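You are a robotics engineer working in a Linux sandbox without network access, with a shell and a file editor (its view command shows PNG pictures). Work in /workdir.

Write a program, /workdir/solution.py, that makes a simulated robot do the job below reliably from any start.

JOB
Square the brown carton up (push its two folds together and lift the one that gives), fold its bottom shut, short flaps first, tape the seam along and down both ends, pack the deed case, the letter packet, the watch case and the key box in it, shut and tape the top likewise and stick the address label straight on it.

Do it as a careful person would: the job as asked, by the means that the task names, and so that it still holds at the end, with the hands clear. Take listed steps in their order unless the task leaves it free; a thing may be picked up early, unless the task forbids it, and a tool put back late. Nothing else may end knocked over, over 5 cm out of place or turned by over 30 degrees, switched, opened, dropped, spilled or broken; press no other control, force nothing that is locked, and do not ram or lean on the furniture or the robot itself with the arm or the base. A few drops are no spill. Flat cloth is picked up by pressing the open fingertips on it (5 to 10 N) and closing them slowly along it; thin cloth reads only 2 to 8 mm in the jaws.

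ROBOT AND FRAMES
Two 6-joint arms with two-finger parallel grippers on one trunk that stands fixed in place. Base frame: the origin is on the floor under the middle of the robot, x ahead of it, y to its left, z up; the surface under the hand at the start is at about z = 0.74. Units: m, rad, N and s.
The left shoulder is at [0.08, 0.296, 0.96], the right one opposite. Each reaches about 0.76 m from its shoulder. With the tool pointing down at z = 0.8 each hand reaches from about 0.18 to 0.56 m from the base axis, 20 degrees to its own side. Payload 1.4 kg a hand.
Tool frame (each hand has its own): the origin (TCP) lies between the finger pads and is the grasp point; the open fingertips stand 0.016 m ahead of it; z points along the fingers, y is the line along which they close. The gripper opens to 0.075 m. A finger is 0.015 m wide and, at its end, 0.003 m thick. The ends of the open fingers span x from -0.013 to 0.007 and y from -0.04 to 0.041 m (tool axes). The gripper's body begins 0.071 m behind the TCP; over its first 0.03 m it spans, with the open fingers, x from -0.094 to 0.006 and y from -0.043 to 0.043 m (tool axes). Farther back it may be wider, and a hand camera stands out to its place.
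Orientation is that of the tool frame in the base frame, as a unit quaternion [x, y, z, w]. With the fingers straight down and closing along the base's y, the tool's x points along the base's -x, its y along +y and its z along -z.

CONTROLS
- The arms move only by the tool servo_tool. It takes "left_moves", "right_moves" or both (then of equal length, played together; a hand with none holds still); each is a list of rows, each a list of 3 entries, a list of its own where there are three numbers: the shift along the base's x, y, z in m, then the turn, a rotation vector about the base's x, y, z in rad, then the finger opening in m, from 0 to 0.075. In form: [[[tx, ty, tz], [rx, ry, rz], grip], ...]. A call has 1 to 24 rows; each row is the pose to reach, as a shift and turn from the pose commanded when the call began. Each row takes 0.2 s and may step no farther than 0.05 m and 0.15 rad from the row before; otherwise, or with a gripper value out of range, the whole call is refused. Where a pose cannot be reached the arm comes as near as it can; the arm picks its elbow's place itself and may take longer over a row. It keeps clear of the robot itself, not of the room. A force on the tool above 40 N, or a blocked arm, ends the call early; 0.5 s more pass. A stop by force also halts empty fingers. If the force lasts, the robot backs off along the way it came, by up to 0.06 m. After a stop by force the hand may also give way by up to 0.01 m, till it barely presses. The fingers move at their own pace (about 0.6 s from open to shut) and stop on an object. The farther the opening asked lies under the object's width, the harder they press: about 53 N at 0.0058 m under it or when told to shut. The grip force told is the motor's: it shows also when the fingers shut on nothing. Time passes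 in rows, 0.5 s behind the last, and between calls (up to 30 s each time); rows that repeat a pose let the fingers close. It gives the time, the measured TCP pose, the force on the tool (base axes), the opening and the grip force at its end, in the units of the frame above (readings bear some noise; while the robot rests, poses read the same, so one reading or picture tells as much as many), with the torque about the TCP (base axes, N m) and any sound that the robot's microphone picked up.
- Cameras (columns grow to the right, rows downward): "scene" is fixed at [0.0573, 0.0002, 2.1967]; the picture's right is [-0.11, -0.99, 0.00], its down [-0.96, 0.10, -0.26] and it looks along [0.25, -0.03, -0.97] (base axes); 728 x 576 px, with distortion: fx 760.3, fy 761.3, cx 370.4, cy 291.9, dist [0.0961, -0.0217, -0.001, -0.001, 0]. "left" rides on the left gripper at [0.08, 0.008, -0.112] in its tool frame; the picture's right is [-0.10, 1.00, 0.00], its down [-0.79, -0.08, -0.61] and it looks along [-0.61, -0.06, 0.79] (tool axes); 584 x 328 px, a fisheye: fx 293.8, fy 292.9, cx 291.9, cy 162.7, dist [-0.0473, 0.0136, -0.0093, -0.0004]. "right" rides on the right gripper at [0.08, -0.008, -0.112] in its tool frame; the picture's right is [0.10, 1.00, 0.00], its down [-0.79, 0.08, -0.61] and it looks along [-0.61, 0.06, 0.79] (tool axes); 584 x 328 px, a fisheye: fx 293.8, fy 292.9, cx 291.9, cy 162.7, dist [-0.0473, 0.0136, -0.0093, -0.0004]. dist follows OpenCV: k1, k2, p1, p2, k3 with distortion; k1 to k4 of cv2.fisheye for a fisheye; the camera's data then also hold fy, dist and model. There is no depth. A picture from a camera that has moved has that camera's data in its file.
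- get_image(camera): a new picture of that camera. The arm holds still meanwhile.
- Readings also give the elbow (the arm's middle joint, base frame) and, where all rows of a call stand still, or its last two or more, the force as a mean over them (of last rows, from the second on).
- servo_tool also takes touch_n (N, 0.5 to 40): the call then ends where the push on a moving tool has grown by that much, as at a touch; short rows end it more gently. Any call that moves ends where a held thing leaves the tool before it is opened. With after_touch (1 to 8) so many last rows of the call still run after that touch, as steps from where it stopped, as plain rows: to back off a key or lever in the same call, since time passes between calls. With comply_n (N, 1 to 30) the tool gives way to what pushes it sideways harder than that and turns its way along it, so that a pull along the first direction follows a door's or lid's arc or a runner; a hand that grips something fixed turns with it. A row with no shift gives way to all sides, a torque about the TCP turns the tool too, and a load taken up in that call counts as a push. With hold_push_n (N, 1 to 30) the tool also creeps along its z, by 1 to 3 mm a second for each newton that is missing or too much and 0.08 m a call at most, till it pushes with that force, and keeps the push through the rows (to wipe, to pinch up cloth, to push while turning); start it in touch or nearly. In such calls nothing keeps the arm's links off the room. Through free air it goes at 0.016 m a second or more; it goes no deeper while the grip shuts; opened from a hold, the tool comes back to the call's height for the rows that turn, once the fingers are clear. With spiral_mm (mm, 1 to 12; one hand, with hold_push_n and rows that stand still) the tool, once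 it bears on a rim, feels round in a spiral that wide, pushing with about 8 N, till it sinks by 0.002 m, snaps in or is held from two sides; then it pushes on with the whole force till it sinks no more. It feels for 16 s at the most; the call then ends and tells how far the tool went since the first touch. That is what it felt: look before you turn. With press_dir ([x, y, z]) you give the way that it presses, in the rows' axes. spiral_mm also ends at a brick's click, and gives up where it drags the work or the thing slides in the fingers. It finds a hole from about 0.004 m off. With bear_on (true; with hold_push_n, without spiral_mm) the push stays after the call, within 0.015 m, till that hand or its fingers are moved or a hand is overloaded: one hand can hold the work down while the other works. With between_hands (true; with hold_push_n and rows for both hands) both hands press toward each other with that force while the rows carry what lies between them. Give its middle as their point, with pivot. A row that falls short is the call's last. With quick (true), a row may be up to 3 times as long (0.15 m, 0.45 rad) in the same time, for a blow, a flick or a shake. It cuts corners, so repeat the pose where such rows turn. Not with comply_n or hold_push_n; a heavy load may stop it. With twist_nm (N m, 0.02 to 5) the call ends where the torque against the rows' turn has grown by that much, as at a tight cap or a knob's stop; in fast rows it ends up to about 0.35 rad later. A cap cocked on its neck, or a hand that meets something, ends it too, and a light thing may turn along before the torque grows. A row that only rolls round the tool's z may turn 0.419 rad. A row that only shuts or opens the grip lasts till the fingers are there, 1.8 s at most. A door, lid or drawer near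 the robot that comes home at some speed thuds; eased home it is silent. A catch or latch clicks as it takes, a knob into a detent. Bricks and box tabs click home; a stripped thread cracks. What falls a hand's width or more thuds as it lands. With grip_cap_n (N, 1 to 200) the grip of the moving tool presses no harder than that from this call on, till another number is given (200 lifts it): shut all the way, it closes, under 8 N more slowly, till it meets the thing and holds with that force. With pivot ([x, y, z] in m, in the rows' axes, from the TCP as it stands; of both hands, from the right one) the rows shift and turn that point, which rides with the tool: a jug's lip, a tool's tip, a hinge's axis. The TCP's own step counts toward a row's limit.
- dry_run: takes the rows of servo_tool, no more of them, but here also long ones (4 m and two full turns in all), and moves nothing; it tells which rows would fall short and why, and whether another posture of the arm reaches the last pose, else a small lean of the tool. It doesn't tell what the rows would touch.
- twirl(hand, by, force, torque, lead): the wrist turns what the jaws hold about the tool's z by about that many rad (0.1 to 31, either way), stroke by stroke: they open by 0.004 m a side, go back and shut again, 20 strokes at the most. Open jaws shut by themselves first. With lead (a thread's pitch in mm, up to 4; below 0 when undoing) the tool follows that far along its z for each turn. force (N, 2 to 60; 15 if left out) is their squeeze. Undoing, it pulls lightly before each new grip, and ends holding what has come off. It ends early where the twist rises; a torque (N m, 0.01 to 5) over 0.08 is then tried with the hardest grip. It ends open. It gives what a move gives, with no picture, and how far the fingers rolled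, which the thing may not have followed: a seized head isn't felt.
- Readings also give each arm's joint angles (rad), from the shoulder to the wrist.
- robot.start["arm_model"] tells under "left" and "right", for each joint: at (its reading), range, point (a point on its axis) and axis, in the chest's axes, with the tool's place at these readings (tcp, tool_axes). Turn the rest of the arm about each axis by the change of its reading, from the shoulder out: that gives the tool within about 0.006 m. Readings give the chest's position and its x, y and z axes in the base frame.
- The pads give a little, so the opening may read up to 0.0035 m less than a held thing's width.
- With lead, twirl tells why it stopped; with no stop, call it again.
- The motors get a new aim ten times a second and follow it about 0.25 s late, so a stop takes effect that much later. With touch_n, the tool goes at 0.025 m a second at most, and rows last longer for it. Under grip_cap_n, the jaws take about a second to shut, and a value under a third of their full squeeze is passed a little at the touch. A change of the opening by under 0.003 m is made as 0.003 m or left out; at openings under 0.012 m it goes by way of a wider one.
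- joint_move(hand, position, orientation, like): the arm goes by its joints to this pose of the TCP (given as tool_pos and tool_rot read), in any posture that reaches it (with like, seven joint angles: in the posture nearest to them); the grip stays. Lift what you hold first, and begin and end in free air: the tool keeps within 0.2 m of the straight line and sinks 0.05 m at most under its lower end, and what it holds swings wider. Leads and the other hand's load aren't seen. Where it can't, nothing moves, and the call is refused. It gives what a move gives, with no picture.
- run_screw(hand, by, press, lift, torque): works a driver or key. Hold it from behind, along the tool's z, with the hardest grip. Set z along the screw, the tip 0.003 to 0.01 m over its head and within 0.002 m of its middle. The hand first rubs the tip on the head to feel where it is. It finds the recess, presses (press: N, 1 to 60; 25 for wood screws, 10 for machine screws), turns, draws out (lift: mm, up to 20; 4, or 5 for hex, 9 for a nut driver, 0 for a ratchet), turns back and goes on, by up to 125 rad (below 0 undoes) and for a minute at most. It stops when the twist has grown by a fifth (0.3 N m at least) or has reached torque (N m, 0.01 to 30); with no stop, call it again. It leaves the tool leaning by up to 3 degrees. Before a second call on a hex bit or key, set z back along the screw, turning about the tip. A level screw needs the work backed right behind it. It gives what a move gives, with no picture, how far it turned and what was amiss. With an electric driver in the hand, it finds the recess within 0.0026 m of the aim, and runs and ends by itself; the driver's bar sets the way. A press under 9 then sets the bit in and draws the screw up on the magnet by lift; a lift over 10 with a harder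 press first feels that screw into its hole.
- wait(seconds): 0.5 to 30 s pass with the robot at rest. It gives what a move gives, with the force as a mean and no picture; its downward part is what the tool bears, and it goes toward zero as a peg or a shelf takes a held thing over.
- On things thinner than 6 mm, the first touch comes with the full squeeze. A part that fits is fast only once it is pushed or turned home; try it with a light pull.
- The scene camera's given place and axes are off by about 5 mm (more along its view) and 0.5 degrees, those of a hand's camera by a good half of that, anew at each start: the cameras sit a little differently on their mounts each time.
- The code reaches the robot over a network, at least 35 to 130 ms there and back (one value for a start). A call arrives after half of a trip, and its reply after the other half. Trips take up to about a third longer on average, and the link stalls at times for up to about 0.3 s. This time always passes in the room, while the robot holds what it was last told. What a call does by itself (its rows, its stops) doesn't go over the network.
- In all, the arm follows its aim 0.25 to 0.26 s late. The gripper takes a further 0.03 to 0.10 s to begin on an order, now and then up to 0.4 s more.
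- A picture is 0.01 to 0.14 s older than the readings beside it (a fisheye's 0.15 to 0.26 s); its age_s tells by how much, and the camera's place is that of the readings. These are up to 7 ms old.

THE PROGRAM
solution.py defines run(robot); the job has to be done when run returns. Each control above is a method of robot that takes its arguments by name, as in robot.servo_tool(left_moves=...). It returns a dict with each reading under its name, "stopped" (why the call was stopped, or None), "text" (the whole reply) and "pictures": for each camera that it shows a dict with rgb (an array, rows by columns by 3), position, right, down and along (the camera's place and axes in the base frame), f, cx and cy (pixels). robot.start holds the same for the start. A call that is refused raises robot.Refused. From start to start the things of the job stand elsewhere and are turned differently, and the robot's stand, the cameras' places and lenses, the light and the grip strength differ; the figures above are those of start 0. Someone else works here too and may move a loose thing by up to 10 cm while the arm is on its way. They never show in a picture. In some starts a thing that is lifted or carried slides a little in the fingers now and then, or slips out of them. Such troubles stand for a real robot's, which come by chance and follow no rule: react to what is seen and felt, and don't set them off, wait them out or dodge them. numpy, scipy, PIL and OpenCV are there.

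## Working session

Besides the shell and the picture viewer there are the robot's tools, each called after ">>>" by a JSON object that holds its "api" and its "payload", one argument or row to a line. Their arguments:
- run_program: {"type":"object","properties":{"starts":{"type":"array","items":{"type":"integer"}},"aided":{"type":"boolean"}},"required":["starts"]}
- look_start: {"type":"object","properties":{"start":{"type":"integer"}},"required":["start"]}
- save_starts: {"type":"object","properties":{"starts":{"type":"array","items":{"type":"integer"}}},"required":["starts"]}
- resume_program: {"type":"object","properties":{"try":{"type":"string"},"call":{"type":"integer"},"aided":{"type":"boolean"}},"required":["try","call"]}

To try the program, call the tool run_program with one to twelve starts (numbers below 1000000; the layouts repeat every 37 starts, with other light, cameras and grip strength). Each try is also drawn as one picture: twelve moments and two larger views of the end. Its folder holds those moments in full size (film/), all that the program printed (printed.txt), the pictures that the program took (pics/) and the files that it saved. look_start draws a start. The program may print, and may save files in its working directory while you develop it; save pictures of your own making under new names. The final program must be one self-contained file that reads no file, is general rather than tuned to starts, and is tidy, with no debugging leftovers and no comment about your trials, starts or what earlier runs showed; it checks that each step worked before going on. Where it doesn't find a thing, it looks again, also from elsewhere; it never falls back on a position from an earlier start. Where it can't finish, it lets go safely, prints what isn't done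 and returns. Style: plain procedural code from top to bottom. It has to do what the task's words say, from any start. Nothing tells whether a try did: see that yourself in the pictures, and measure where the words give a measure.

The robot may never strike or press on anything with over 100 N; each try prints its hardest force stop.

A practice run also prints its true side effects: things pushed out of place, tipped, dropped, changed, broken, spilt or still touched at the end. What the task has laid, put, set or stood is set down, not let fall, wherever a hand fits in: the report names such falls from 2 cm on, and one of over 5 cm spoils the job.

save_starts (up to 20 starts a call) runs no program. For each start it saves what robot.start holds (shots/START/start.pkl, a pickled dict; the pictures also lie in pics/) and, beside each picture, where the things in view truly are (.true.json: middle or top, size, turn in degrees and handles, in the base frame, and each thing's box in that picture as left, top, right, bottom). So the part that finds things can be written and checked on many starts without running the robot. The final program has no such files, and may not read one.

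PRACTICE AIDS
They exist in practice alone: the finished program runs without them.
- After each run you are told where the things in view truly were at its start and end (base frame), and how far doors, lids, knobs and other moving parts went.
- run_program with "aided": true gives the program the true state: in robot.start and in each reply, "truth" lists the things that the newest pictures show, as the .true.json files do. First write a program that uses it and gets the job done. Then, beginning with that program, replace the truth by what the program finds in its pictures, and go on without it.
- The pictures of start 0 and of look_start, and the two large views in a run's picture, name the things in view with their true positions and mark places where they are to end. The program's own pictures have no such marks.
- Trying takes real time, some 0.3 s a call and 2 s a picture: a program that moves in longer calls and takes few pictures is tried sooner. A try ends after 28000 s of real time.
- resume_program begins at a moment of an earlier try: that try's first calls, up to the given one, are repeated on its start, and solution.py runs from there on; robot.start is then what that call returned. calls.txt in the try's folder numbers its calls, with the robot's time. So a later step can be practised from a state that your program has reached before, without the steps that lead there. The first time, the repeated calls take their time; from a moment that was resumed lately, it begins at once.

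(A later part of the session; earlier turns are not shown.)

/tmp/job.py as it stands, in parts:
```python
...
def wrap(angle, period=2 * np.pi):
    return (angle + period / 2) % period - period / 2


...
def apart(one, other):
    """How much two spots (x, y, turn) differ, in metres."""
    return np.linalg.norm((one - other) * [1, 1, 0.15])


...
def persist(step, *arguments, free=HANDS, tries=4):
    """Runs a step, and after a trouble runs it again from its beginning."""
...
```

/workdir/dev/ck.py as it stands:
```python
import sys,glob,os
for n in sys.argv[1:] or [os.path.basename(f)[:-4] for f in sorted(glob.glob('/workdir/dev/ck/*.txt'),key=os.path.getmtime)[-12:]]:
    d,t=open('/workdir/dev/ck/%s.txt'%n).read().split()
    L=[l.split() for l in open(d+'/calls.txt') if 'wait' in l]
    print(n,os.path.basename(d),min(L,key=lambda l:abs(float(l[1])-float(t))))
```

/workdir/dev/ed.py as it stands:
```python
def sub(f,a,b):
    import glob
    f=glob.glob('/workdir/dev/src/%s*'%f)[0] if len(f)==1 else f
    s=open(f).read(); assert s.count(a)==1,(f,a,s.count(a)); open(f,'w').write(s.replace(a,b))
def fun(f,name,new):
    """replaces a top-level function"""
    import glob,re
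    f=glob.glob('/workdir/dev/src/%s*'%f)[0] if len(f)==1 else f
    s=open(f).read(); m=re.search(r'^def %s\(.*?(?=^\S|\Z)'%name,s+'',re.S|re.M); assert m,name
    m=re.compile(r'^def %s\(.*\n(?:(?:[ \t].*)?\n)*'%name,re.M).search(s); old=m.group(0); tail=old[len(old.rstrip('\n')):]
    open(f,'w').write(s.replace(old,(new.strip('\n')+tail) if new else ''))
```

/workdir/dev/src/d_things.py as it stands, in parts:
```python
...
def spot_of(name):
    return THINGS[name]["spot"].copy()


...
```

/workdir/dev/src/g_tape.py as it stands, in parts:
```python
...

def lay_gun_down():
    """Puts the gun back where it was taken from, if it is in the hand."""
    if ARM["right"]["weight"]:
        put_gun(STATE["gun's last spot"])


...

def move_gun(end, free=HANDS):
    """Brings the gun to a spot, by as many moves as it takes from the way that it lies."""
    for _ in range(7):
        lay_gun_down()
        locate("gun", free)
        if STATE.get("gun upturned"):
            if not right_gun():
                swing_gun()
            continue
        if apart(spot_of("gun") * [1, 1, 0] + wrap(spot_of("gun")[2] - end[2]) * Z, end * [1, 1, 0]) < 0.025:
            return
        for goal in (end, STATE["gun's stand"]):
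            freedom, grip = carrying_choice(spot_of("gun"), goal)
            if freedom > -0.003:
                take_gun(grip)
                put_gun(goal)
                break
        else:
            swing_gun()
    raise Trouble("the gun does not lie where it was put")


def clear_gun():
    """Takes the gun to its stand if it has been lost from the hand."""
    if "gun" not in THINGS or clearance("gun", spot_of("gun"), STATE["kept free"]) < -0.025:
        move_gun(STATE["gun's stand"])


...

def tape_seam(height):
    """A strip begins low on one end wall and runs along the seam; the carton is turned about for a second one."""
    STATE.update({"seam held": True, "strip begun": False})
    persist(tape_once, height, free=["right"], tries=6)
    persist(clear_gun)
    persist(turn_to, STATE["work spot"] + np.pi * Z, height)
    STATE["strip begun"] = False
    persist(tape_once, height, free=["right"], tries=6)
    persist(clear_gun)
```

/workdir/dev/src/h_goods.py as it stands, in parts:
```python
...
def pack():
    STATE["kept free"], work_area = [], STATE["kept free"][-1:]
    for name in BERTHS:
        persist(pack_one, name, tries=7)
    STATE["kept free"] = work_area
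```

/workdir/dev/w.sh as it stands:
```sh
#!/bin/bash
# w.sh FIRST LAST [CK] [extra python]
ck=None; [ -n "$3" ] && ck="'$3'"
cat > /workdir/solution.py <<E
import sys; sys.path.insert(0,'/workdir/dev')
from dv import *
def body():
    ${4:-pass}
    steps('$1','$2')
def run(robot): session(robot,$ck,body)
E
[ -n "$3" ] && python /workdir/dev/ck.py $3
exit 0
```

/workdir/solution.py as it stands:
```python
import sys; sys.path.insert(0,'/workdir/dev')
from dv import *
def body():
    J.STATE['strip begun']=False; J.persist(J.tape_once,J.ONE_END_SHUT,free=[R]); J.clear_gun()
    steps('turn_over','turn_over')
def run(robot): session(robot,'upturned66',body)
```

```bash
cd /workdir; cat > /tmp/e.py <<'E'
import sys; sys.path.insert(0,'/workdir/dev')
from ed import *
fun('g','clear_gun','')
fun('g','tape_seam','''def tape_seam(height):
    """A strip begins low on one end wall and runs along the seam; the carton is turned about for a second one."""
    STATE.update({"seam held": True, "strip begun": False})
    persist(tape_once, height, free=["right"], tries=7)
    persist(turn_to, STATE["work spot"] + np.pi * Z, height)
    STATE["strip begun"] = False
    persist(tape_once, height, free=["right"], tries=7)''')
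sub('h','''    STATE["kept free"], work_area = [], STATE["kept free"][-1:]
''','''    STATE["kept free"] = []
''')
sub('h','''
    STATE["kept free"] = work_area''','')
sub('g','''    lay_gun_down()
    if not STATE["seam held"]:''','''    lay_gun_down()
    if "gun" not in THINGS or gun_off(STATE["gun's stand"]) > 0.07:
        move_gun(STATE["gun's stand"], ["right"])
    if not STATE["seam held"]:''')
sub('g','''apart(spot_of("gun") * [1, 1, 0] + wrap(spot_of("gun")[2] - end[2]) * Z, end * [1, 1, 0]) < 0.025''','gun_off(end) < 0.025')
sub('g','''def move_gun(end, free=HANDS):''','''def gun_off(spot):
    off = spot_of("gun") - spot
    return apart(np.r_[off[:2], wrap(off[2])], 0)


def move_gun(end, free=HANDS):''')
E
python /tmp/e.py; dev/w.sh turn_over turn_over upturned66 "J.STATE['strip begun']=False; J.persist(J.tape_once,J.ONE_END_SHUT,free=[R])"
```

```text
upturned66 132_start66 ['332', '497.2', 's', 'wait']
```

>>> {"api": "resume_program", "payload": {
  "try": "132_start66",
  "call": 332,
  "aided": true
}}

```text
start 66: the program ran to its end; ended at 625 s after 79 calls; force stops 0; side effects: none; picture: runs/133_start66/film.png
truly, at the start (base frame, m): brown carton middle [0.449, 0.051, 0.742], turned -99.0 degrees; deed case middle [0.414, -0.56, 0.758], turned -30.0 degrees; brown carton inside top [0.405, 0.057, 0.823], turned -99.0 degrees; letter packet middle [0.244, 0.286, 0.752], turned -177.0 degrees; watch case middle [0.307, 0.44, 0.756], turned -130.0 degrees; key box middle [0.439, 0.398, 0.753], turned 62.0 degrees; address label middle [0.49, 0.28, 0.815], turned -90.0 degrees; red tape gun middle [0.404, -0.348, 0.769], turned 5.0 degrees; brown carton right wall middle [0.419, -0.147, 0.745], turned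 to 2.0 degrees (shut 90.0, open 0.0); brown carton right top flap middle [0.506, -0.16, 0.745], turned to -0.0 degrees (shut 90.0, open 0.0); brown carton right bottom flap middle [0.333, -0.134, 0.745], turned to -0.0 degrees (shut 90.0, open 0.0); brown carton back wall middle [0.425, -0.107, 0.751], turned to 178.0 degrees (shut 90.0, open 0.0); brown carton back top flap middle [0.515, -0.121, 0.751], turned to 0.0 degrees (shut 90.0, open 0.0); brown carton back bottom flap middle [0.335, -0.094, 0.751], turned to 0.0 degrees (shut 90.0, open 0.0); label feeder middle [0.516, 0.28, 0.777], turned -90.0 degrees
truly, at the end (base frame, m): brown carton middle [0.321, 0.0, 0.792], turned 90.0 degrees; deed case middle [0.443, -0.651, 0.758], turned -7.0 degrees; brown carton inside top [0.403, 0.0, 0.748], turned 90.0 degrees; letter packet middle [0.244, 0.286, 0.752], turned -177.0 degrees; watch case middle [0.307, 0.44, 0.756], turned -130.0 degrees; key box middle [0.439, 0.398, 0.753], turned 62.0 degrees; address label middle [0.49, 0.28, 0.815], turned -90.0 degrees; brown carton right top flap middle [0.402, 0.124, 0.88], turned to 0.1 degrees (shut 90.0, open 0.0); brown carton left wall middle [0.404, -0.119, 0.792], turned to 88.2 degrees (shut 90.0, open 0.0); brown carton right wall middle [0.402, 0.125, 0.792], turned to 88.2 degrees (shut 90.0, open 0.0); brown carton left top flap middle [0.403, -0.099, 0.874], turned to 29.8 degrees (shut 90.0, open 0.0); brown carton left bottom flap middle [0.402, -0.078, 0.746], turned to 90.0 degrees (shut 90.0, open 0.0); brown carton right bottom flap middle [0.404, 0.084, 0.749], turned to 95.3 degrees (shut 90.0, open 0.0); brown carton back top flap middle [0.485, 0.006, 0.884], turned to 0.4 degrees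 (shut 90.0, open 0.0); brown carton front top flap middle [0.322, 0.0, 0.884], turned to 0.4 degrees (shut 90.0, open 0.0); label feeder middle [0.516, 0.28, 0.777], turned -90.0 degrees
truly, parts that move: brown carton right wall turns from 90 (shut) to 0 (open) degrees: 2 at the start, 2 to 88.3 on the way, 88.2 at the end; brown carton right top flap turns from 90 (shut) to 0 (open) degrees: -0 at the start, -0 to 0.1 on the way, 0.1 at the end; brown carton right bottom flap turns from 90 (shut) to 0 (open) degrees: -0 at the start, -0 to 98.9 on the way, 95.3 at the end; brown carton back wall turns from 90 (shut) to 0 (open) degrees: 178 at the start, 91.7 to 178 on the way, 91.8 at the end; brown carton back top flap turns from 90 (shut) to 0 (open) degrees: 0 at the start, 0 to 1.3 on the way, 0.4 at the end; brown carton back bottom flap turns from 90 (shut) to 0 (open) degrees: 0 at the start, 0 to 90.3 on the way, 90.3 at the end; brown carton front bottom flap turns from 90 (shut) to 0 (open) degrees: 90.3 at the start, 90.3 to 90.3 on the way, 90.3 at the end; brown carton left bottom flap turns from 90 (shut) to 0 (open) degrees: 90 at the start, 90 to 90.1 on the way, 90 at the end
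# END t625
```

```bash
cd /workdir; grep -v '^  carton\|^  roll' runs/133_start66/log.txt | cut -c1-150
```

```text
  find gun scene [ 0.335 -0.235  1.701] 0.82 err None
  find gun right [ 0.334 -0.241  1.679] 0.65 err (array([-5., -5.]), -1)
  find gun scene None  err False
  find gun scene [ 0.345 -0.529  0.585] 0.77 err None
  find gun scene [ 0.346 -0.529  0.582] 0.76 err None
  find gun right [ 0.34  -0.529  0.589] 0.78 err (array([-9.,  1.]), 3)
  grip (array([ 0.199, -0.035,  0.   , -0.   ]), np.float64(0.9248170326014638), 1503)
  grip (array([ 0.199, -0.035, -0.001, -0.001]), np.float64(0.9220519653564291), 1501)
   NOTE t572 heard: snap
  share right tape 1.00
  share scene tape 1.00
# turn_over t591
  share right tape 1.00
  share right tape 1.00
# END t625
```

```bash
cd /workdir && wc -l dev/src/*.py && cat dev/w.sh dev/solo.sh dev/pl.sh && grep -n "gun upturned" dev/src/*.py
```

```text
  306 dev/src/a_core.py
  132 dev/src/b_route.py
  208 dev/src/c_see.py
  385 dev/src/d_things.py
  186 dev/src/e_carton.py
  168 dev/src/f_flaps.py
  285 dev/src/g_tape.py
  221 dev/src/h_goods.py
   93 dev/src/i_label.py
  122 dev/src/j_run.py
 2106 total
#!/bin/bash
# w.sh FIRST LAST [CK] [extra python]
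ck=None; [ -n "$3" ] && ck="'$3'"
cat > /workdir/solution.py <<E
import sys; sys.path.insert(0,'/workdir/dev')
from dv import *
def body():
    ${4:-pass}
    steps('$1','$2')
def run(robot): session(robot,$ck,body)
E
[ -n "$3" ] && python /workdir/dev/ck.py $3
exit 0
#!/bin/bash
cd /workdir; cat dev/src/*.py | grep -v '^ *STATE\["fit"\] = ' > solution.py; python -m pyflakes solution.py 2>/dev/null; python -c "import ast;ast.parse(open('solution.py').read())"; wc -l solution.py
#!/bin/bash
cd /workdir; (python dev/plans.py "list($1)[::2]" $2 > /tmp/p1.txt 2>&1 &  python dev/plans.py "list($1)[1::2]" $2 > /tmp/p2.txt 2>&1; wait)
cat /tmp/p1.txt /tmp/p2.txt | grep -v '^   flat\|^   t \|TROUBLE' | sed 's/, / /g;s/  */ /g;s/ 0\./ ./g;s/\[0\./[./g;s/-0\./-./g' | cut -c1-150 | awk '/^==/{s=$2;next}{print s":"$0}'
dev/src/d_things.py:187:    upturned = STATE.get("gun upturned") if upturned is None else upturned
dev/src/d_things.py:222:        fits.append((share - 0.05 * (upturned != STATE.get("gun upturned", False)), upturned, spot))
dev/src/d_things.py:226:        STATE["gun upturned"] = upturned
dev/src/g_tape.py:203:            STATE["gun upturned"] = False
dev/src/g_tape.py:219:        if STATE.get("gun upturned"):
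dev/src/g_tape.py:267:    if STATE["gun upturned"] or gun_room(spot_of("gun"), grip) < 0.005:
```

```bash
cd /workdir && cat dev/src/a_core.py dev/src/j_run.py
```

```text
"""Squares up the brown carton, tapes its bottom, packs it, tapes its top and labels it."""
import itertools
import re
from functools import partial

import cv2
import numpy as np
from scipy.spatial.transform import Rotation
from scipy.stats import siegelslopes

HANDS = ("left", "right")
SIDE = {"left": 1, "right": -1}
X, Y, Z = np.eye(3)
DOWN = np.diag([-1.0, 1.0, -1.0])
TABLE = 0.74
OPEN = 0.075
TIP = np.array([-0.003, 0.0, 0.016])
GRIPPY = 0.67  # Fingertips that lean farther from upright than this find little hold.

JOINT_LOW = np.array([-2.583, -1.536, 0.35, -1.536, 0.035, -2.059])
JOINT_HIGH = np.array([3.019, 2.059, 3.054, 1.536, 3.107, 2.059])
STIFFNESS = np.array([290.0, 290.0, 290.0, 12.0, 13.5, 10.0])
MOUNTING_PLATE = (np.array([0.05, 0.0, 0.861]), np.eye(3), np.array([0.121, 0.425, 0.031]))

STATE = {}
ARM = {}
THINGS = {}


class Trouble(Exception):
    """A step did not work."""


class Slip(Trouble):
    """A thing has left the fingers."""


# ---------------------------------------------------------------- geometry

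def unit(v):
    v = np.asarray(v, float)
    return v / np.linalg.norm(v, axis=-1, keepdims=True)


def rot(vector):
    return cv2.Rodrigues(np.asarray(vector, float))[0]


def rotvec(matrix):
    return Rotation.from_matrix(matrix).as_rotvec()


def yawed(angle):
    return rot([0, 0, angle])


def wrap(angle, period=2 * np.pi):
    return (angle + period / 2) % period - period / 2


def axes_from(z, x):
    """Axes with this z, and with x as near to the given one as may be."""
    z = unit(z)
    x = unit(x - z * np.dot(x, z))
    return np.column_stack([x, np.cross(z, x), z])


def apart(one, other):
    """How much two spots (x, y, turn) differ, in metres."""
    return np.linalg.norm((one - other) * [1, 1, 0.15])


def box_corners(half):
    return np.array([[i, j, k] for i in (-1, 1) for j in (-1, 1) for k in (-1, 1)]) * half


def box_gap(centres, radii, box):
    """How far some balls stay from a box (middle, axes, half sizes)."""
    out = np.abs((centres - box[0]) @ box[1]) - box[2]
    return (np.linalg.norm(np.maximum(out, 0), axis=1) + np.minimum(out.max(1), 0) - radii).min()


# ---------------------------------------------------------------- the arms' build

def chain(hand, q):
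    """Tool position, tool axes, and a point on and the axis of each joint."""
    s = SIDE[hand]
    axes = np.array([[0, 0, -s], Y, Y, Y, [-s, 0, 0], Y], float)
    links = np.array([[0.06, 0.3 * s, 0.92], [0.02, 0, 0.04], [0, 0, 0.264], [-0.06, 0, 0.245], [0, 0, 0.074],
                      [0, 0, 0]])
    place, turn, points = np.zeros(3), np.eye(3), np.zeros((6, 3))
    for i in range(6):
        place = points[i] = place + turn @ links[i]
        turn = turn @ rot(axes[i] * q[i])
        axes[i] = turn @ axes[i]
    return place + turn @ [0.044, -0.1663 * s, 0], turn @ [[1, 0, 0], [0, 0, -s], [0, s, 0]], points, axes


def joints_for(hand, pose, leeway=0.0):
    """The joint angles that give a tool pose; None where it is too far off."""
    s = SIDE[hand]
    wrist = pose[0] - pose[1] @ [0.044, 0, 0.1663] - [0.06, 0.3 * s, 0.96]
    swing = np.arctan2(wrist[1], wrist[0])
    local = yawed(-swing) @ pose[1]
    pitch = np.arctan2(local[0, 2], local[2, 2]) % (2 * np.pi)
    out = np.hypot(wrist[0], wrist[1]) - 0.02 - 0.074 * np.sin(pitch)
    up = wrist[2] - 0.074 * np.cos(pitch)
    upper, lower = 0.264, np.hypot(0.06, 0.245)
    cosine = (out ** 2 + up ** 2 - upper ** 2 - lower ** 2) / (2 * upper * lower)
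    if abs(cosine) > 1 + leeway:
        return None
    bend = np.arccos(np.clip(cosine, -1, 1))
    shoulder = np.arctan2(out, up) - np.arctan2(lower * np.sin(bend), upper + lower * cosine)
    elbow = bend + np.arctan2(0.06, 0.245)
    return np.array([-s * swing, shoulder, elbow, wrap(pitch - shoulder - elbow),
                     np.arccos(np.clip(-s * local[1, 2], -1, 1)), np.arctan2(-s * local[1, 0], local[1, 1])])


def reach_margin(hand, pose):
    """How many radians the joints stay from their ends."""
    q = joints_for(hand, pose)
    return -1.0 if q is None else min((q - JOINT_LOW).min(), (JOINT_HIGH - q).min())


def heading_of(hand, point):
    """The direction from an arm's foot to a point."""
    return np.arctan2(point[1] - 0.3 * SIDE[hand], point[0] - 0.06)


def hand_balls(opening):
    """Balls (x, y, z, radius) round fingers, gripper and camera; the first six are the fingers' ends."""
    half = opening / 2
    finger = [(-0.003, half + 0.002, 0.009, 0.007), (-0.008, half + 0.004, -0.008, 0.012),
              (-0.018, half + 0.006, -0.028, 0.018), (-0.012, half + 0.01, -0.055, 0.018),
              (-0.044, half + 0.01, -0.052, 0.02), (-0.076, half + 0.01, -0.058, 0.018),
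              (-0.012, 0.025, -0.086, 0.022), (-0.044, 0.025, -0.086, 0.022), (-0.076, 0.025, -0.086, 0.022)]
    balls = [(x, s * y, z, r) for x, y, z, r in finger for s in (-1, 1)]
    balls += [(-0.044, 0, z, 0.034) for z in (-0.115, -0.14, -0.166)]
    return np.array(balls + [(0.04, 0, -0.115, 0.018), (0.085, 0, -0.122, 0.03)])


def arm_balls(hand, pose, opening):
    """Centres and radii of balls round the hand, what it holds, the wrist and the arm."""
    balls = np.vstack([hand_balls(opening), ARM[hand]["held balls"]])
    centres, radii = pose[0] + balls[:, :3] @ pose[1].T, balls[:, 3]
    q = joints_for(hand, pose)
    if q is None:
        return centres, radii
    _, _, points, axes = chain(hand, q)
    motor = points[4] + np.outer([0.03, 0.068], axes[4] * SIDE[hand])
    links = [np.linspace(points[1], points[2], 5)[1:4], np.linspace(points[2], points[3], 6)]
    return np.vstack([centres, motor, *links]), np.r_[radii, 0.04, 0.04, [0.045] * 3, 0.05, [0.04] * 4, 0.045]


def arms_gap(one, other):
    return (np.linalg.norm(one[0][:, None] - other[0], axis=2) - one[1][:, None] - other[1]).min()


def joint_torques(hand, q, loads):
    """What outer forces (point in the tool's frame, force) do at the joints."""
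    place, turn, points, axes = chain(hand, q)
    return sum(((axes * np.cross(place + turn @ at - points, force)).sum(1) for at, force in loads), np.zeros(6))


# ---------------------------------------------------------------- moving
# A pose is (position, axes) or (position, axes, push): where the tool truly is to be, and with
# what force it is to bear on the work there. The soft joints are commanded beyond it to match.

def read_joints(hand):
    return np.array(STATE["reply"][hand + "_joint angles"])[[0, 1, 3, 4, 5, 6]]


def read_pose(hand):
    reply = STATE["reply"]
    return np.array(reply[hand + "_tool_pos"], float), Rotation.from_quat(reply[hand + "_tool_rot"]).as_matrix()


def true_pose(hand):
    place, turn, _, _ = chain(hand, read_joints(hand) + ARM[hand]["offset"])
    return place + ARM[hand]["shift"], turn


def opening_of(hand):
    return STATE["reply"][hand + "_gripper_width"]


def begin(robot):
    STATE.update({"robot": robot, "reply": robot.start, "table": {}, "table edges": np.array([[0.15, -0.85], [1.1, 0.85]])})
    STATE["scene eye"] = np.array(robot.get_image(camera="scene")["pictures"]["scene"]["position"])
    THINGS.clear()
    for hand in HANDS:
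        ARM[hand] = {"sent": read_pose(hand), "aim": read_pose(hand), "opening": min(OPEN, opening_of(hand)),
                     "offset": np.zeros(6), "shift": np.zeros(3), "mount": np.zeros(6), "felt": 0.0}
        carry_nothing(hand)


def carry_nothing(hand):
    ARM[hand].update({"good": None, "weight": [], "point": TIP, "held balls": np.zeros((0, 4))})


def command_for(hand, pose):
    arm = ARM[hand]
    q = joints_for(hand, (pose[0] - arm["shift"], pose[1]), 0.15)
    if q is None:
        raise Trouble("a place is out of the %s arm's reach" % hand)
    loads = arm["weight"] + [(arm["point"], -np.asarray(push, float)) for push in pose[2:]]
    q = q - arm["offset"] - joint_torques(hand, q, loads) / STIFFNESS
    return chain(hand, np.clip(q, JOINT_LOW + 0.01, JOINT_HIGH - 0.01))[:2]


def between(a, b, count):
    """Poses in even steps from a (left out) to b."""
    turn = rotvec(b[1] @ a[1].T)
    pushes = [np.asarray(pose[2], float) if len(pose) > 2 else np.zeros(3) for pose in (a, b)]
    return [(a[0] + (b[0] - a[0]) * t, rot(turn * t) @ a[1], pushes[0] + (pushes[1] - pushes[0]) * t)
            for t in np.arange(1, count + 1) / count]


def steps_between(a, b, step, turn):
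    return max(1, int(np.ceil(max(np.linalg.norm(b[0] - a[0]) / step, np.linalg.norm(rotvec(b[1] @ a[1].T)) / turn))))


def send(rows, options):
    """One call of the servo with rows (position, axes, opening). Tells how many of them are done."""
    moves, count = {}, len(next(iter(rows.values())))
    for hand in rows:
        place, axes = ARM[hand]["sent"]
        moves[hand + "_moves"] = [[(row[0] - place).tolist(), rotvec(row[1] @ axes.T).tolist(), float(row[2])] for row in rows[hand]]
    reply = STATE["reply"] = STATE["robot"].servo_tool(**moves, **options)
    STATE["tape heard"] = STATE.get("tape heard") or "heard: rip" in reply["text"]
    short = [hand for hand in rows if re.search(r"%s hand out of reach.*\b%d\b[ :]" % (hand, count), reply["text"])]
    stop = re.search(r"row (\d+) \((left|right)", reply["stopped"] or "")
    count = int(stop[1]) if stop else count
    for hand in rows:
        ARM[hand].update(sent=rows[hand][count - 1][:2], opening=rows[hand][count - 1][2], aim=true_pose(hand))
    for hand in HANDS if reply["stopped"] else short:
        ARM[hand]["sent"] = read_pose(hand)
    if stop and "left the tool" in reply["stopped"]:
        if ARM[stop[2]]["opening"] < 0.002:
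            raise Slip("a thing has slipped out of the %s hand" % stop[2])
        return count - 1
    if reply["stopped"] or short:
        raise Trouble(reply["stopped"] or "the %s arm fell short" % short[0])
    return count


def play(paths, jaws=(), **options):
    """Runs lists of poses, one list a hand, side by side, while the jaws named go evenly to new openings."""
    rows, last = {hand: [] for hand in paths}, {hand: ARM[hand]["sent"] for hand in paths}
    for i in range(max(map(len, paths.values()))):
        ahead = {hand: command_for(hand, path[min(i, len(path) - 1)]) for hand, path in paths.items()}
        count = max(steps_between(last[hand], ahead[hand], 0.048, 0.147) for hand in paths)
        for hand in paths:
            rows[hand] += between(last[hand], ahead[hand], count)
        last = ahead
    for hand, poses in rows.items():
        openings = np.linspace(ARM[hand]["opening"], dict(jaws).get(hand, ARM[hand]["opening"]), len(poses) + 1)[1:]
        rows[hand] = [(*pose[:2], opening) for pose, opening in zip(poses, openings)]
    while any(rows.values()):
        lead = max(steps_between(ARM[hand]["sent"], rest[0], 0.0481, 0.1471) for hand, rest in rows.items())
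        rows = {hand: [(*pose[:2], rest[0][2]) for pose in between(ARM[hand]["sent"], rest[0][:2], lead)] + rest[1:]
                for hand, rest in rows.items()}
        total = max(map(len, rows.values()))
        done = send({hand: rest[:int(np.ceil(total / np.ceil(total / 24)))] for hand, rest in rows.items()}, options)
        rows = {hand: rest[done:] for hand, rest in rows.items()}
    for hand, path in paths.items():
        ARM[hand]["aim"] = path[-1]


def lines(ways, step, turn):
    paths, last = {hand: [] for hand in ways}, {hand: ARM[hand]["aim"] for hand in ways}
    for i in range(max(map(len, ways.values()))):
        ahead = {hand: way[min(i, len(way) - 1)] for hand, way in ways.items()}
        count = max(steps_between(last[hand], ahead[hand], step, turn) for hand in ways)
        for hand in ways:
            paths[hand] += between(last[hand], ahead[hand], count)
        last = ahead
    return paths


def move(ways, step=0.03, turn=0.12, **options):
    """Goes in straight lines through the given poses, the hands in step."""
    play(lines(ways, step, turn), **options)


def together(poses):
    return {hand: [both[hand] for both in poses] for hand in poses[0]}


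def shifted(pose, by, push=(0, 0, 0)):
    return pose[0] + by, pose[1], np.asarray(push, float)


def tip_pose(point, axes, push=(0, 0, 0)):
    """The tool pose that has the fingertips at a point."""
    return point - axes @ TIP, axes, np.asarray(push, float)


def set_opening(hands, opening, **options):
    for hand in hands:
        ARM[hand]["opening"] = opening
    play({hand: [ARM[hand]["aim"]] for hand in hands}, **options)


def pause(seconds=0.5):
    STATE["reply"] = STATE["robot"].wait(seconds=seconds)


# ---------------------------------------------------------------- the job

def area(spot, x, y):
    """A low box on the table, between two x and two y about a spot."""
    return box_round(np.array([x, y, (0, 0.06)]).T, spot)


def plan_work():
    """Chooses where the carton is opened and where it is to stand, and the room that is kept free for that."""
    start, edge = spot_of("carton"), STATE["table edges"][0, 0]
    STATE["turning x"] = min([0.455] + [0.25 + box_gap(np.array([[0.4, 0, TABLE]]), 0, thing["boxes"][0])
                                        for name, thing in THINGS.items() if name == "poster"])
    for y in np.arange(np.clip(start[1], 0, 0.1), -0.11, -0.01):
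        flat = np.array([np.clip(start[0], 0.42, STATE["turning x"] - 0.005), y, 0])
        balls = arm_balls("left", folds_held(flat, 0, np.pi / 2)["left"], 0), (placed(FLAT, flat), 0.02)
        if min(box_gap(*some, box) for some in balls for box in THINGS["feeder"]["boxes"]) > 0.025:
            break
    for x, y in ((0.405, 0), (0.395, -0.015), (0.385, -0.03)):
        work = np.array([np.clip(edge + 0.09, x, 0.43 + y), y, 0])
        if min(box_gap(placed(tube(0.1), work), 0, box) for box in THINGS["feeder"]["boxes"]) > 0.04:
            break
    kept = [box_round(FLAT, spot) for spot in np.linspace(start, flat, 4)[1:]]
    kept += [area(flat, (-0.12, 0.1), (-0.39, 0.17)), area(work, (-0.14, 0.19), (-0.2, 0.2))]
    STATE.update({"opening spot": flat, "work spot": work, "kept free": kept})


def gun_stand(movable):
    """Where the gun is best laid, turned so that it can be taken in the grip for taping, if some goods can be moved."""
    _, grip = carrying_choice(spot_of("gun"))
    loose = ["gun", "carton", *movable]

    def score(spot):
        free = min(within_table(placed(ROLL.mean(0), spot)) - 0.025, within_table(placed(ROLLER, spot)) + 0.01,
                   clearance("gun", spot, STATE["kept free"] + boxes_but("gun", *movable)) + 0.01)
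        if free < 0:
            return free - 1
        free = min(0.022, free, gun_room(spot, grip, loose), gun_room(spot, gun_grip(*TAPING_GRIP), loose))
        inside = min(0.15, within_table(placed(ROLL.mean(0), spot)))
        return free + 0.15 * inside - 0.012 * any(in_guns_way(name, spot) for name in movable)

    turns = np.r_[0.4:1.9:0.15, -2.4:-1.3:0.15]
    return max(np.array(list(itertools.product(np.arange(0.25, 0.56, 0.025), np.arange(-0.36, -0.7, -0.025), turns))), key=score)


def gun_areas(spot):
    """The room that the lying gun and the hand on it need."""
    return [area(spot, (-0.02, 0.155), (-0.065, 0.065)), area(spot, (-0.155, 0), (-0.06, 0.03))]


def in_guns_way(name, spot):
    return clearance(name, spot_of(name), gun_areas(spot)) < 0.012


def make_room():
    """Moves the gun, and those goods that are in the way or would be behind the carton, to the sides."""
    plan_work()
    stand = STATE["gun's stand"] = gun_stand(GOODS)
    waiting = [name for name in GOODS if clearance(name, spot_of(name), STATE["kept free"] + gun_areas(stand)) < 0.012
               or spot_of(name)[0] > 0.4 + 0.6 * abs(spot_of(name)[1])]
    for name in waiting * 2:
        if name in waiting and persist(put_aside, name):
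            waiting.remove(name)
    if any(in_guns_way(name, stand) for name in waiting):
        STATE["gun's stand"] = gun_stand([])
    persist(move_gun, STATE["gun's stand"], tries=6)


def return_gun():
    """Puts the gun back where it lay at first; the carton is slid aside if it stands in the way."""
    home, start, body = STATE["gun's home"], spot_of("carton"), tube(BOTH_ENDS_SHUT)
    centres, radii = balls_of("gun", home)

    def score(spot):
        feeder = min(box_gap(placed(body * [1, t, 0.3], spot), 0, box) for t in (0.5, 1) for box in THINGS["feeder"]["boxes"])
        return min(0.03, box_gap(centres, radii, box_round(body, spot)) - 0.025, feeder) - 0.02 * apart(spot, start)

    spots = [start] + [np.array([x, y, start[2]]) for x in (STATE["work spot"][0], max(0.36, STATE["table edges"][0, 0] + 0.09))
                       for y in np.arange(start[1], 0.24, 0.02)]
    persist(turn_to, max(spots, key=score), BOTH_ENDS_SHUT)
    park()
    persist(move_gun, home, tries=6)
    park()


def look_round():
    persist(survey)
    persist(calibrate, tries=3)
    persist(survey)


def give_up():
    """Sets down what the hands hold and takes them out of the way, as far as that can be done."""
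    for step in (lambda: withdraw(HANDS), lay_goods_down, lay_gun_down, park):
        try:
            step()
        except (Trouble, STATE["robot"].Refused) as trouble:
            print("While letting go: %s." % trouble)


def run(robot):
    begin(robot)
    steps = [("find the things", look_round),
             ("make room", make_room),
             ("square the carton up", lambda: persist(square_up, tries=6)),
             ("fold the bottom shut", lambda: shut(ONE_END_SHUT)),
             ("tape the bottom", lambda: tape_seam(ONE_END_SHUT)),
             ("turn the carton over", turn_over),
             ("pack the goods", pack),
             ("fold the top shut", shut_top),
             ("tape the top", lambda: tape_seam(BOTH_ENDS_SHUT)),
             ("stick the label on", stick_label),
             ("put the tape gun back", return_gun)]
    for done, (_, step) in enumerate(steps):
        try:
            step()
        except (Trouble, robot.Refused) as trouble:
            give_up()
            print("Stopped because %s. Not done: %s." % (trouble, ", ".join(name for name, _ in steps[done:])))
            return
    print("The carton is packed, taped and labelled.")
```

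```bash
cd /workdir && sed -i 's/if STATE\["gun upturned"\] or gun_room/if STATE.get("gun upturned") or gun_room/' dev/src/g_tape.py && dev/w.sh look_round return_gun && cat solution.py && cat dev/lg.sh
```

```text
import sys; sys.path.insert(0,'/workdir/dev')
from dv import *
def body():
    pass
    steps('look_round','return_gun')
def run(robot): session(robot,None,body)
#!/bin/bash
# lg.sh RUN [from-pattern] : a run's log, shortened
for f in /workdir/runs/$1*/log.txt; do echo "== $(basename $(dirname $f))"; sed -n "/${2:-.}/,\$p" $f | sed 's/fold_short_flaps/fsf/g;s/fold_long_flaps/flf/g;s/shut:[0-9]* //;s/, / /g;s/  */ /g;s/ 0\./ ./g;s/\[0\./[./g;s/-0\./-./g' | cut -c1-${3:-200}; done
```

>>> {"api": "run_program", "payload": {
  "starts": [111,112,113,114],
  "aided": true
}}

```text
start 111: the program ran to its end; ended at 1037 s after 618 calls; force stops 0; side effects: none; picture: runs/134_start111/film.png
truly, at the start (base frame, m): brown carton middle [0.411, 0.104, 0.742], turned -74.0 degrees; deed case middle [0.387, -0.517, 0.758], turned -169.0 degrees; brown carton inside top [0.368, 0.092, 0.823], turned -74.0 degrees; letter packet middle [0.272, 0.271, 0.752], turned -82.0 degrees; watch case middle [0.51, 0.415, 0.756], turned 96.0 degrees; key box middle [0.396, 0.359, 0.753], turned 18.0 degrees; address label middle [0.615, 0.321, 0.815], turned -112.0 degrees; brown carton back bottom flap middle [0.367, -0.075, 0.751], turned to 0.0 degrees (shut 90.0, open 0.0); brown carton front bottom flap middle [0.323, 0.079, 0.742], turned to 0.0 degrees (shut 90.0, open 0.0); brown carton left bottom flap middle [0.315, 0.118, 0.748], turned to 0.0 degrees (shut 90.0, open 0.0); brown carton left wall middle [0.4, 0.142, 0.748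], turned to 2.0 degrees (shut 90.0, open 0.0); brown carton back wall middle [0.454, -0.05, 0.751], turned to 178.0 degrees (shut 90.0, open 0.0); brown carton left top flap middle [0.484, 0.166, 0.748], turned to 0.0 degrees (shut 90.0, open 0.0); brown carton front top flap middle [0.498, 0.129, 0.742], turned to 0.0 degrees (shut 90.0, open 0.0); brown carton back top flap middle [0.542, -0.025, 0.751], turned to 0.0 degrees (shut 90.0, open 0.0); label feeder middle [0.639, 0.311, 0.777], turned -112.0 degrees
truly, at the end (base frame, m): brown carton middle [0.482, 0.011, 0.792], turned -89.0 degrees; address label middle [0.442, 0.007, 0.845], turned -176.0 degrees
truly, parts that move: brown carton back bottom flap turns from 90 (shut) to 0 (open) degrees: 0 at the start, -3.1 to 90.3 on the way, 90 at the end; brown carton front bottom flap turns from 90 (shut) to 0 (open) degrees: 0 at the start, -0.8 to 90.3 on the way, 90 at the end; brown carton left bottom flap turns from 90 (shut) to 0 (open) degrees: 0 at the start, -0.1 to 96.4 on the way, 89.7 at the end; brown carton left wall turns from 90 (shut) to 0 (open) degrees: 2 at the start, 2 to 93.5 on the way, 88.5 at the end; brown carton back wall turns from 90 (shut) to 0 (open) degrees: 178 at the start, 86.5 to 178 on the way, 91.5 at the end; brown carton left top flap turns from 90 (shut) to 0 (open) degrees: 0 at the start, -1 to 172 on the way, 99.7 at the end; brown carton front top flap turns from 90 (shut) to 0 (open) degrees: 0 at the start, -3.8 to 90.4 on the way, 90.3 at the end; brown carton back top flap turns from 90 (shut) to 0 (open) degrees: 0 at the start, -0.9 to 90.4 on the way, 90.2 at the end
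  !! t734 tape_once the gun has been moved tape_once:1654 take_gun:1436 expect:933
  !! t738 tape_once the gun has been moved tape_once:1654 take_gun:1436 expect:933
  !! t871 tape_once the gun has been moved tape_once:1654 take_gun:1436 expect:933
  !! t877 tape_once the gun has been moved tape_once:1654 take_gun:1436 expect:933
  !! t882 tape_once the gun has been moved tape_once:1654 take_gun:1436 expect:933
# END t1036

start 112: the program ran to its end; ended at 198 s after 132 calls; force stops 0; side effects: cp carton left bottom is still touched; cp carton right bottom is still touched; picture: runs/134_start112/film.png
truly, at the start (base frame, m): deed case middle [0.572, -0.413, 0.758], turned 164.0 degrees; brown carton inside top [0.399, 0.086, 0.823], turned -102.0 degrees; letter packet middle [0.361, 0.34, 0.752], turned -49.0 degrees; watch case middle [0.501, 0.424, 0.756], turned 109.0 degrees; key box middle [0.5, 0.28, 0.753], turned 133.0 degrees; address label middle [0.632, 0.278, 0.815], turned -115.0 degrees; brown carton back bottom flap middle [0.32, -0.06, 0.751], turned to 0.0 degrees (shut 90.0, open 0.0); brown carton left bottom flap middle [0.366, 0.135, 0.748], turned to 0.0 degrees (shut 90.0, open 0.0); brown carton back wall middle [0.409, -0.079, 0.751], turned to 178.0 degrees (shut 90.0, open 0.0); brown carton front bottom flap middle [0.354, 0.096, 0.742], turned to 0.0 degrees (shut 90.0, open 0.0); brown carton left wall middle [0.452, 0.116, 0.748], turned to 2.0 degrees (shut 90.0, open 0.0); brown carton back top flap middle [0.498, -0.099, 0.751], turned to 0.0 degrees (shut 90.0, open 0.0); brown carton left top flap middle [0.537, 0.098, 0.748], turned to 0.0 degrees (shut 90.0, open 0.0); brown carton front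 top flap middle [0.532, 0.058, 0.742], turned to 0.0 degrees (shut 90.0, open 0.0); label feeder middle [0.655, 0.267, 0.777], turned -115.0 degrees; red tape gun middle [0.54, -0.278, 0.769], turned -5.0 degrees
truly, at the end (base frame, m): brown carton middle [0.333, 0.0, 0.874], turned -87.0 degrees; deed case middle [0.572, -0.413, 0.758], turned 164.0 degrees; brown carton inside top [0.415, 0.005, 0.918], turned -87.0 degrees; letter packet middle [0.361, 0.34, 0.752], turned -49.0 degrees; watch case middle [0.501, 0.424, 0.756], turned 109.0 degrees; key box middle [0.497, 0.305, 0.753], turned 88.0 degrees; address label middle [0.632, 0.278, 0.815], turned -115.0 degrees; brown carton left bottom flap middle [0.41, 0.124, 0.96], turned to 2.1 degrees (shut 90.0, open 0.0); brown carton right bottom flap middle [0.422, -0.107, 0.961], turned to 14.5 degrees (shut 90.0, open 0.0); brown carton front bottom flap middle [0.334, 0.002, 0.966], turned to 0.1 degrees (shut 90.0, open 0.0); brown carton right wall middle [0.421, -0.119, 0.875], turned to 88.8 degrees (shut 90.0, open 0.0); brown carton left wall middle [0.409, 0.125, 0.872], turned to 88.8 degrees (shut 90.0, open 0.0); brown carton back bottom flap middle [0.497, 0.007, 0.964], turned to 0.9 degrees (shut 90.0, open 0.0); brown carton back wall middle [0.497, 0.006, 0.873], turned to 91.2 degrees (shut 90.0, open 0.0); brown carton right top flap middle [0.42, -0.12, 0.788], turned to 0.2 degrees (shut 90.0, open 0.0); brown carton left top flap middle [0.408, 0.124, 0.785], turned to -1.1 degrees (shut 90.0, open 0.0)
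truly, parts that move: brown carton back bottom flap turns from 90 (shut) to 0 (open) degrees: 0 at the start, -3.1 to 2.7 on the way, 0.9 at the end; brown carton left bottom flap turns from 90 (shut) to 0 (open) degrees: 0 at the start, 0 to 2.5 on the way, 2.1 at the end; brown carton back wall turns from 90 (shut) to 0 (open) degrees: 178 at the start, 87.1 to 178 on the way, 91.2 at the end; brown carton front bottom flap turns from 90 (shut) to 0 (open) degrees: 0 at the start, 0 to 0.1 on the way, 0.1 at the end; brown carton left wall turns from 90 (shut) to 0 (open) degrees: 2 at the start, 2 to 92.9 on the way, 88.8 at the end; brown carton back top flap turns from 90 (shut) to 0 (open) degrees: 0 at the start, 0 to 0 on the way, -0 at the end; brown carton left top flap turns from 90 (shut) to 0 (open) degrees: 0 at the start, -1.1 to 0 on the way, -1.1 at the end; brown carton front top flap turns from 90 (shut) to 0 (open) degrees: 0 at the start, 0 to 0 on the way, 0 at the end
FAILED t198 Trouble('the right arm fell short') body:5 steps:242 shut:1379 fold_short_flaps:1300 fold_short_flap:1295 push_flap:1283 play:37 play:264 send:243

start 113: the program ran to its end; ended at 1025 s after 579 calls; force stops 0; side effects: none; picture: runs/134_start113/film.png
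truly, at the start (base frame, m): deed case middle [0.571, -0.465, 0.758], turned -89.0 degrees; brown carton inside top [0.425, 0.057, 0.823], turned -104.0 degrees; letter packet middle [0.454, 0.282, 0.752], turned -26.0 degrees; watch case middle [0.384, 0.458, 0.756], turned -155.0 degrees; key box middle [0.695, 0.185, 0.753], turned -110.0 degrees; address label middle [0.596, 0.388, 0.815], turned -121.0 degrees; brown carton back bottom flap middle [0.339, -0.086, 0.751], turned to 0.0 degrees (shut 90.0, open 0.0); brown carton right bottom flap middle [0.333, -0.126, 0.745], turned to -0.0 degrees (shut 90.0, open 0.0); brown carton back wall middle [0.428, -0.109, 0.751], turned to 178.0 degrees (shut 90.0, open 0.0); brown carton front bottom flap middle [0.379, 0.069, 0.742], turned to 0.0 degrees (shut 90.0, open 0.0); brown carton back top flap middle [0.516, -0.132, 0.751], turned to 0.0 degrees (shut 90.0, open 0.0); brown carton left bottom flap middle [0.393, 0.107, 0.748], turned to 0.0 degrees (shut 90.0, open 0.0); brown carton left wall middle [0.478, 0.085, 0.748], turned to 2.0 degrees (shut 90.0, open 0.0); brown carton front top flap middle [0.556, 0.023, 0.742], turned to 0.0 degrees (shut 90.0, open 0.0); brown carton left top flap middle [0.563, 0.063, 0.748], turned to 0.0 degrees (shut 90.0, open 0.0); red tape gun middle [0.573, -0.261, 0.769], turned 11.0 degrees
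truly, at the end (base frame, m): brown carton middle [0.481, 0.007, 0.792], turned -90.0 degrees; address label middle [0.445, -0.004, 0.845], turned -179.0 degrees
truly, parts that move: brown carton back bottom flap turns from 90 (shut) to 0 (open) degrees: 0 at the start, -2.6 to 90.4 on the way, 90 at the end; brown carton right bottom flap turns from 90 (shut) to 0 (open) degrees: -0 at the start, -0 to 168 on the way, 89.7 at the end; brown carton back wall turns from 90 (shut) to 0 (open) degrees: 178 at the start, 87.7 to 178 on the way, 91.9 at the end; brown carton front bottom flap turns from 90 (shut) to 0 (open) degrees: 0 at the start, -0.8 to 90.3 on the way, 90 at the end; brown carton back top flap turns from 90 (shut) to 0 (open) degrees: 0 at the start, -2.5 to 90.4 on the way, 90.2 at the end; brown carton left bottom flap turns from 90 (shut) to 0 (open) degrees: 0 at the start, -0.1 to 97.4 on the way, 89.7 at the end; brown carton left wall turns from 90 (shut) to 0 (open) degrees: 2 at the start, 2 to 92.3 on the way, 88.1 at the end; brown carton front top flap turns from 90 (shut) to 0 (open) degrees: 0 at the start, -2.8 to 90.3 on the way, 90.3 at the end
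  !! t623 pack_one the key box is not between the fingers pack_one:1880 take_good:1746
# END t1025

start 114: the program ran to its end; ended at 1111 s after 614 calls; force stops 0; side effects: none; picture: runs/134_start114/film.png
truly, at the start (base frame, m): deed case middle [0.533, -0.534, 0.758], turned 45.0 degrees; brown carton inside top [0.43, 0.04, 0.823], turned -90.0 degrees; letter packet middle [0.381, 0.304, 0.752], turned -106.0 degrees; watch case middle [0.468, 0.435, 0.756], turned 67.0 degrees; key box middle [0.654, 0.092, 0.753], turned -161.0 degrees; address label middle [0.59, 0.28, 0.815], turned -90.0 degrees; brown carton back bottom flap middle [0.384, -0.12, 0.751], turned to 0.0 degrees (shut 90.0, open 0.0); brown carton left bottom flap middle [0.388, 0.08, 0.748], turned to 0.0 degrees (shut 90.0, open 0.0); brown carton front bottom flap middle [0.384, 0.04, 0.742], turned to 0.0 degrees (shut 90.0, open 0.0); brown carton left wall middle [0.475, 0.08, 0.748], turned to 2.0 degrees (shut 90.0, open 0.0); brown carton back wall middle [0.475, -0.12, 0.751], turned to 178.0 degrees (shut 90.0, open 0.0); brown carton left top flap middle [0.562, 0.08, 0.748], turned to 0.0 degrees (shut 90.0, open 0.0); label feeder middle [0.616, 0.28, 0.777], turned -90.0 degrees; brown carton front top flap middle [0.566, 0.04, 0.742], turned to 0.0 degrees (shut 90.0, open 0.0); brown carton back top flap middle [0.566, -0.12, 0.751], turned to 0.0 degrees (shut 90.0, open 0.0); red tape gun middle [0.504, -0.348, 0.769], turned 5.0 degrees
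truly, at the end (base frame, m): brown carton middle [0.498, -0.004, 0.792], turned -92.0 degrees; address label middle [0.455, -0.004, 0.845], turned 178.0 degrees
truly, parts that move: brown carton back bottom flap turns from 90 (shut) to 0 (open) degrees: 0 at the start, -2.9 to 90.3 on the way, 90 at the end; brown carton left bottom flap turns from 90 (shut) to 0 (open) degrees: 0 at the start, -0.3 to 97.7 on the way, 89.7 at the end; brown carton front bottom flap turns from 90 (shut) to 0 (open) degrees: 0 at the start, -0.3 to 90.3 on the way, 90 at the end; brown carton left wall turns from 90 (shut) to 0 (open) degrees: 2 at the start, 2 to 92.3 on the way, 88.6 at the end; brown carton back wall turns from 90 (shut) to 0 (open) degrees: 178 at the start, 87.7 to 178 on the way, 91.4 at the end; brown carton left top flap turns from 90 (shut) to 0 (open) degrees: 0 at the start, -0.9 to 172 on the way, 100 at the end; brown carton front top flap turns from 90 (shut) to 0 (open) degrees: 0 at the start, -4.5 to 90.3 on the way, 90.3 at the end; brown carton back top flap turns from 90 (shut) to 0 (open) degrees: 0 at the start, -1.6 to 90.3 on the way, 90.2 at the end
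  !! t634 pack_one the watch case is not between the fingers pack_one:1880 take_good:1746
  !! t1004 <lambda> the feeder is gone take_label:1949 expect:929
# END t1110
```

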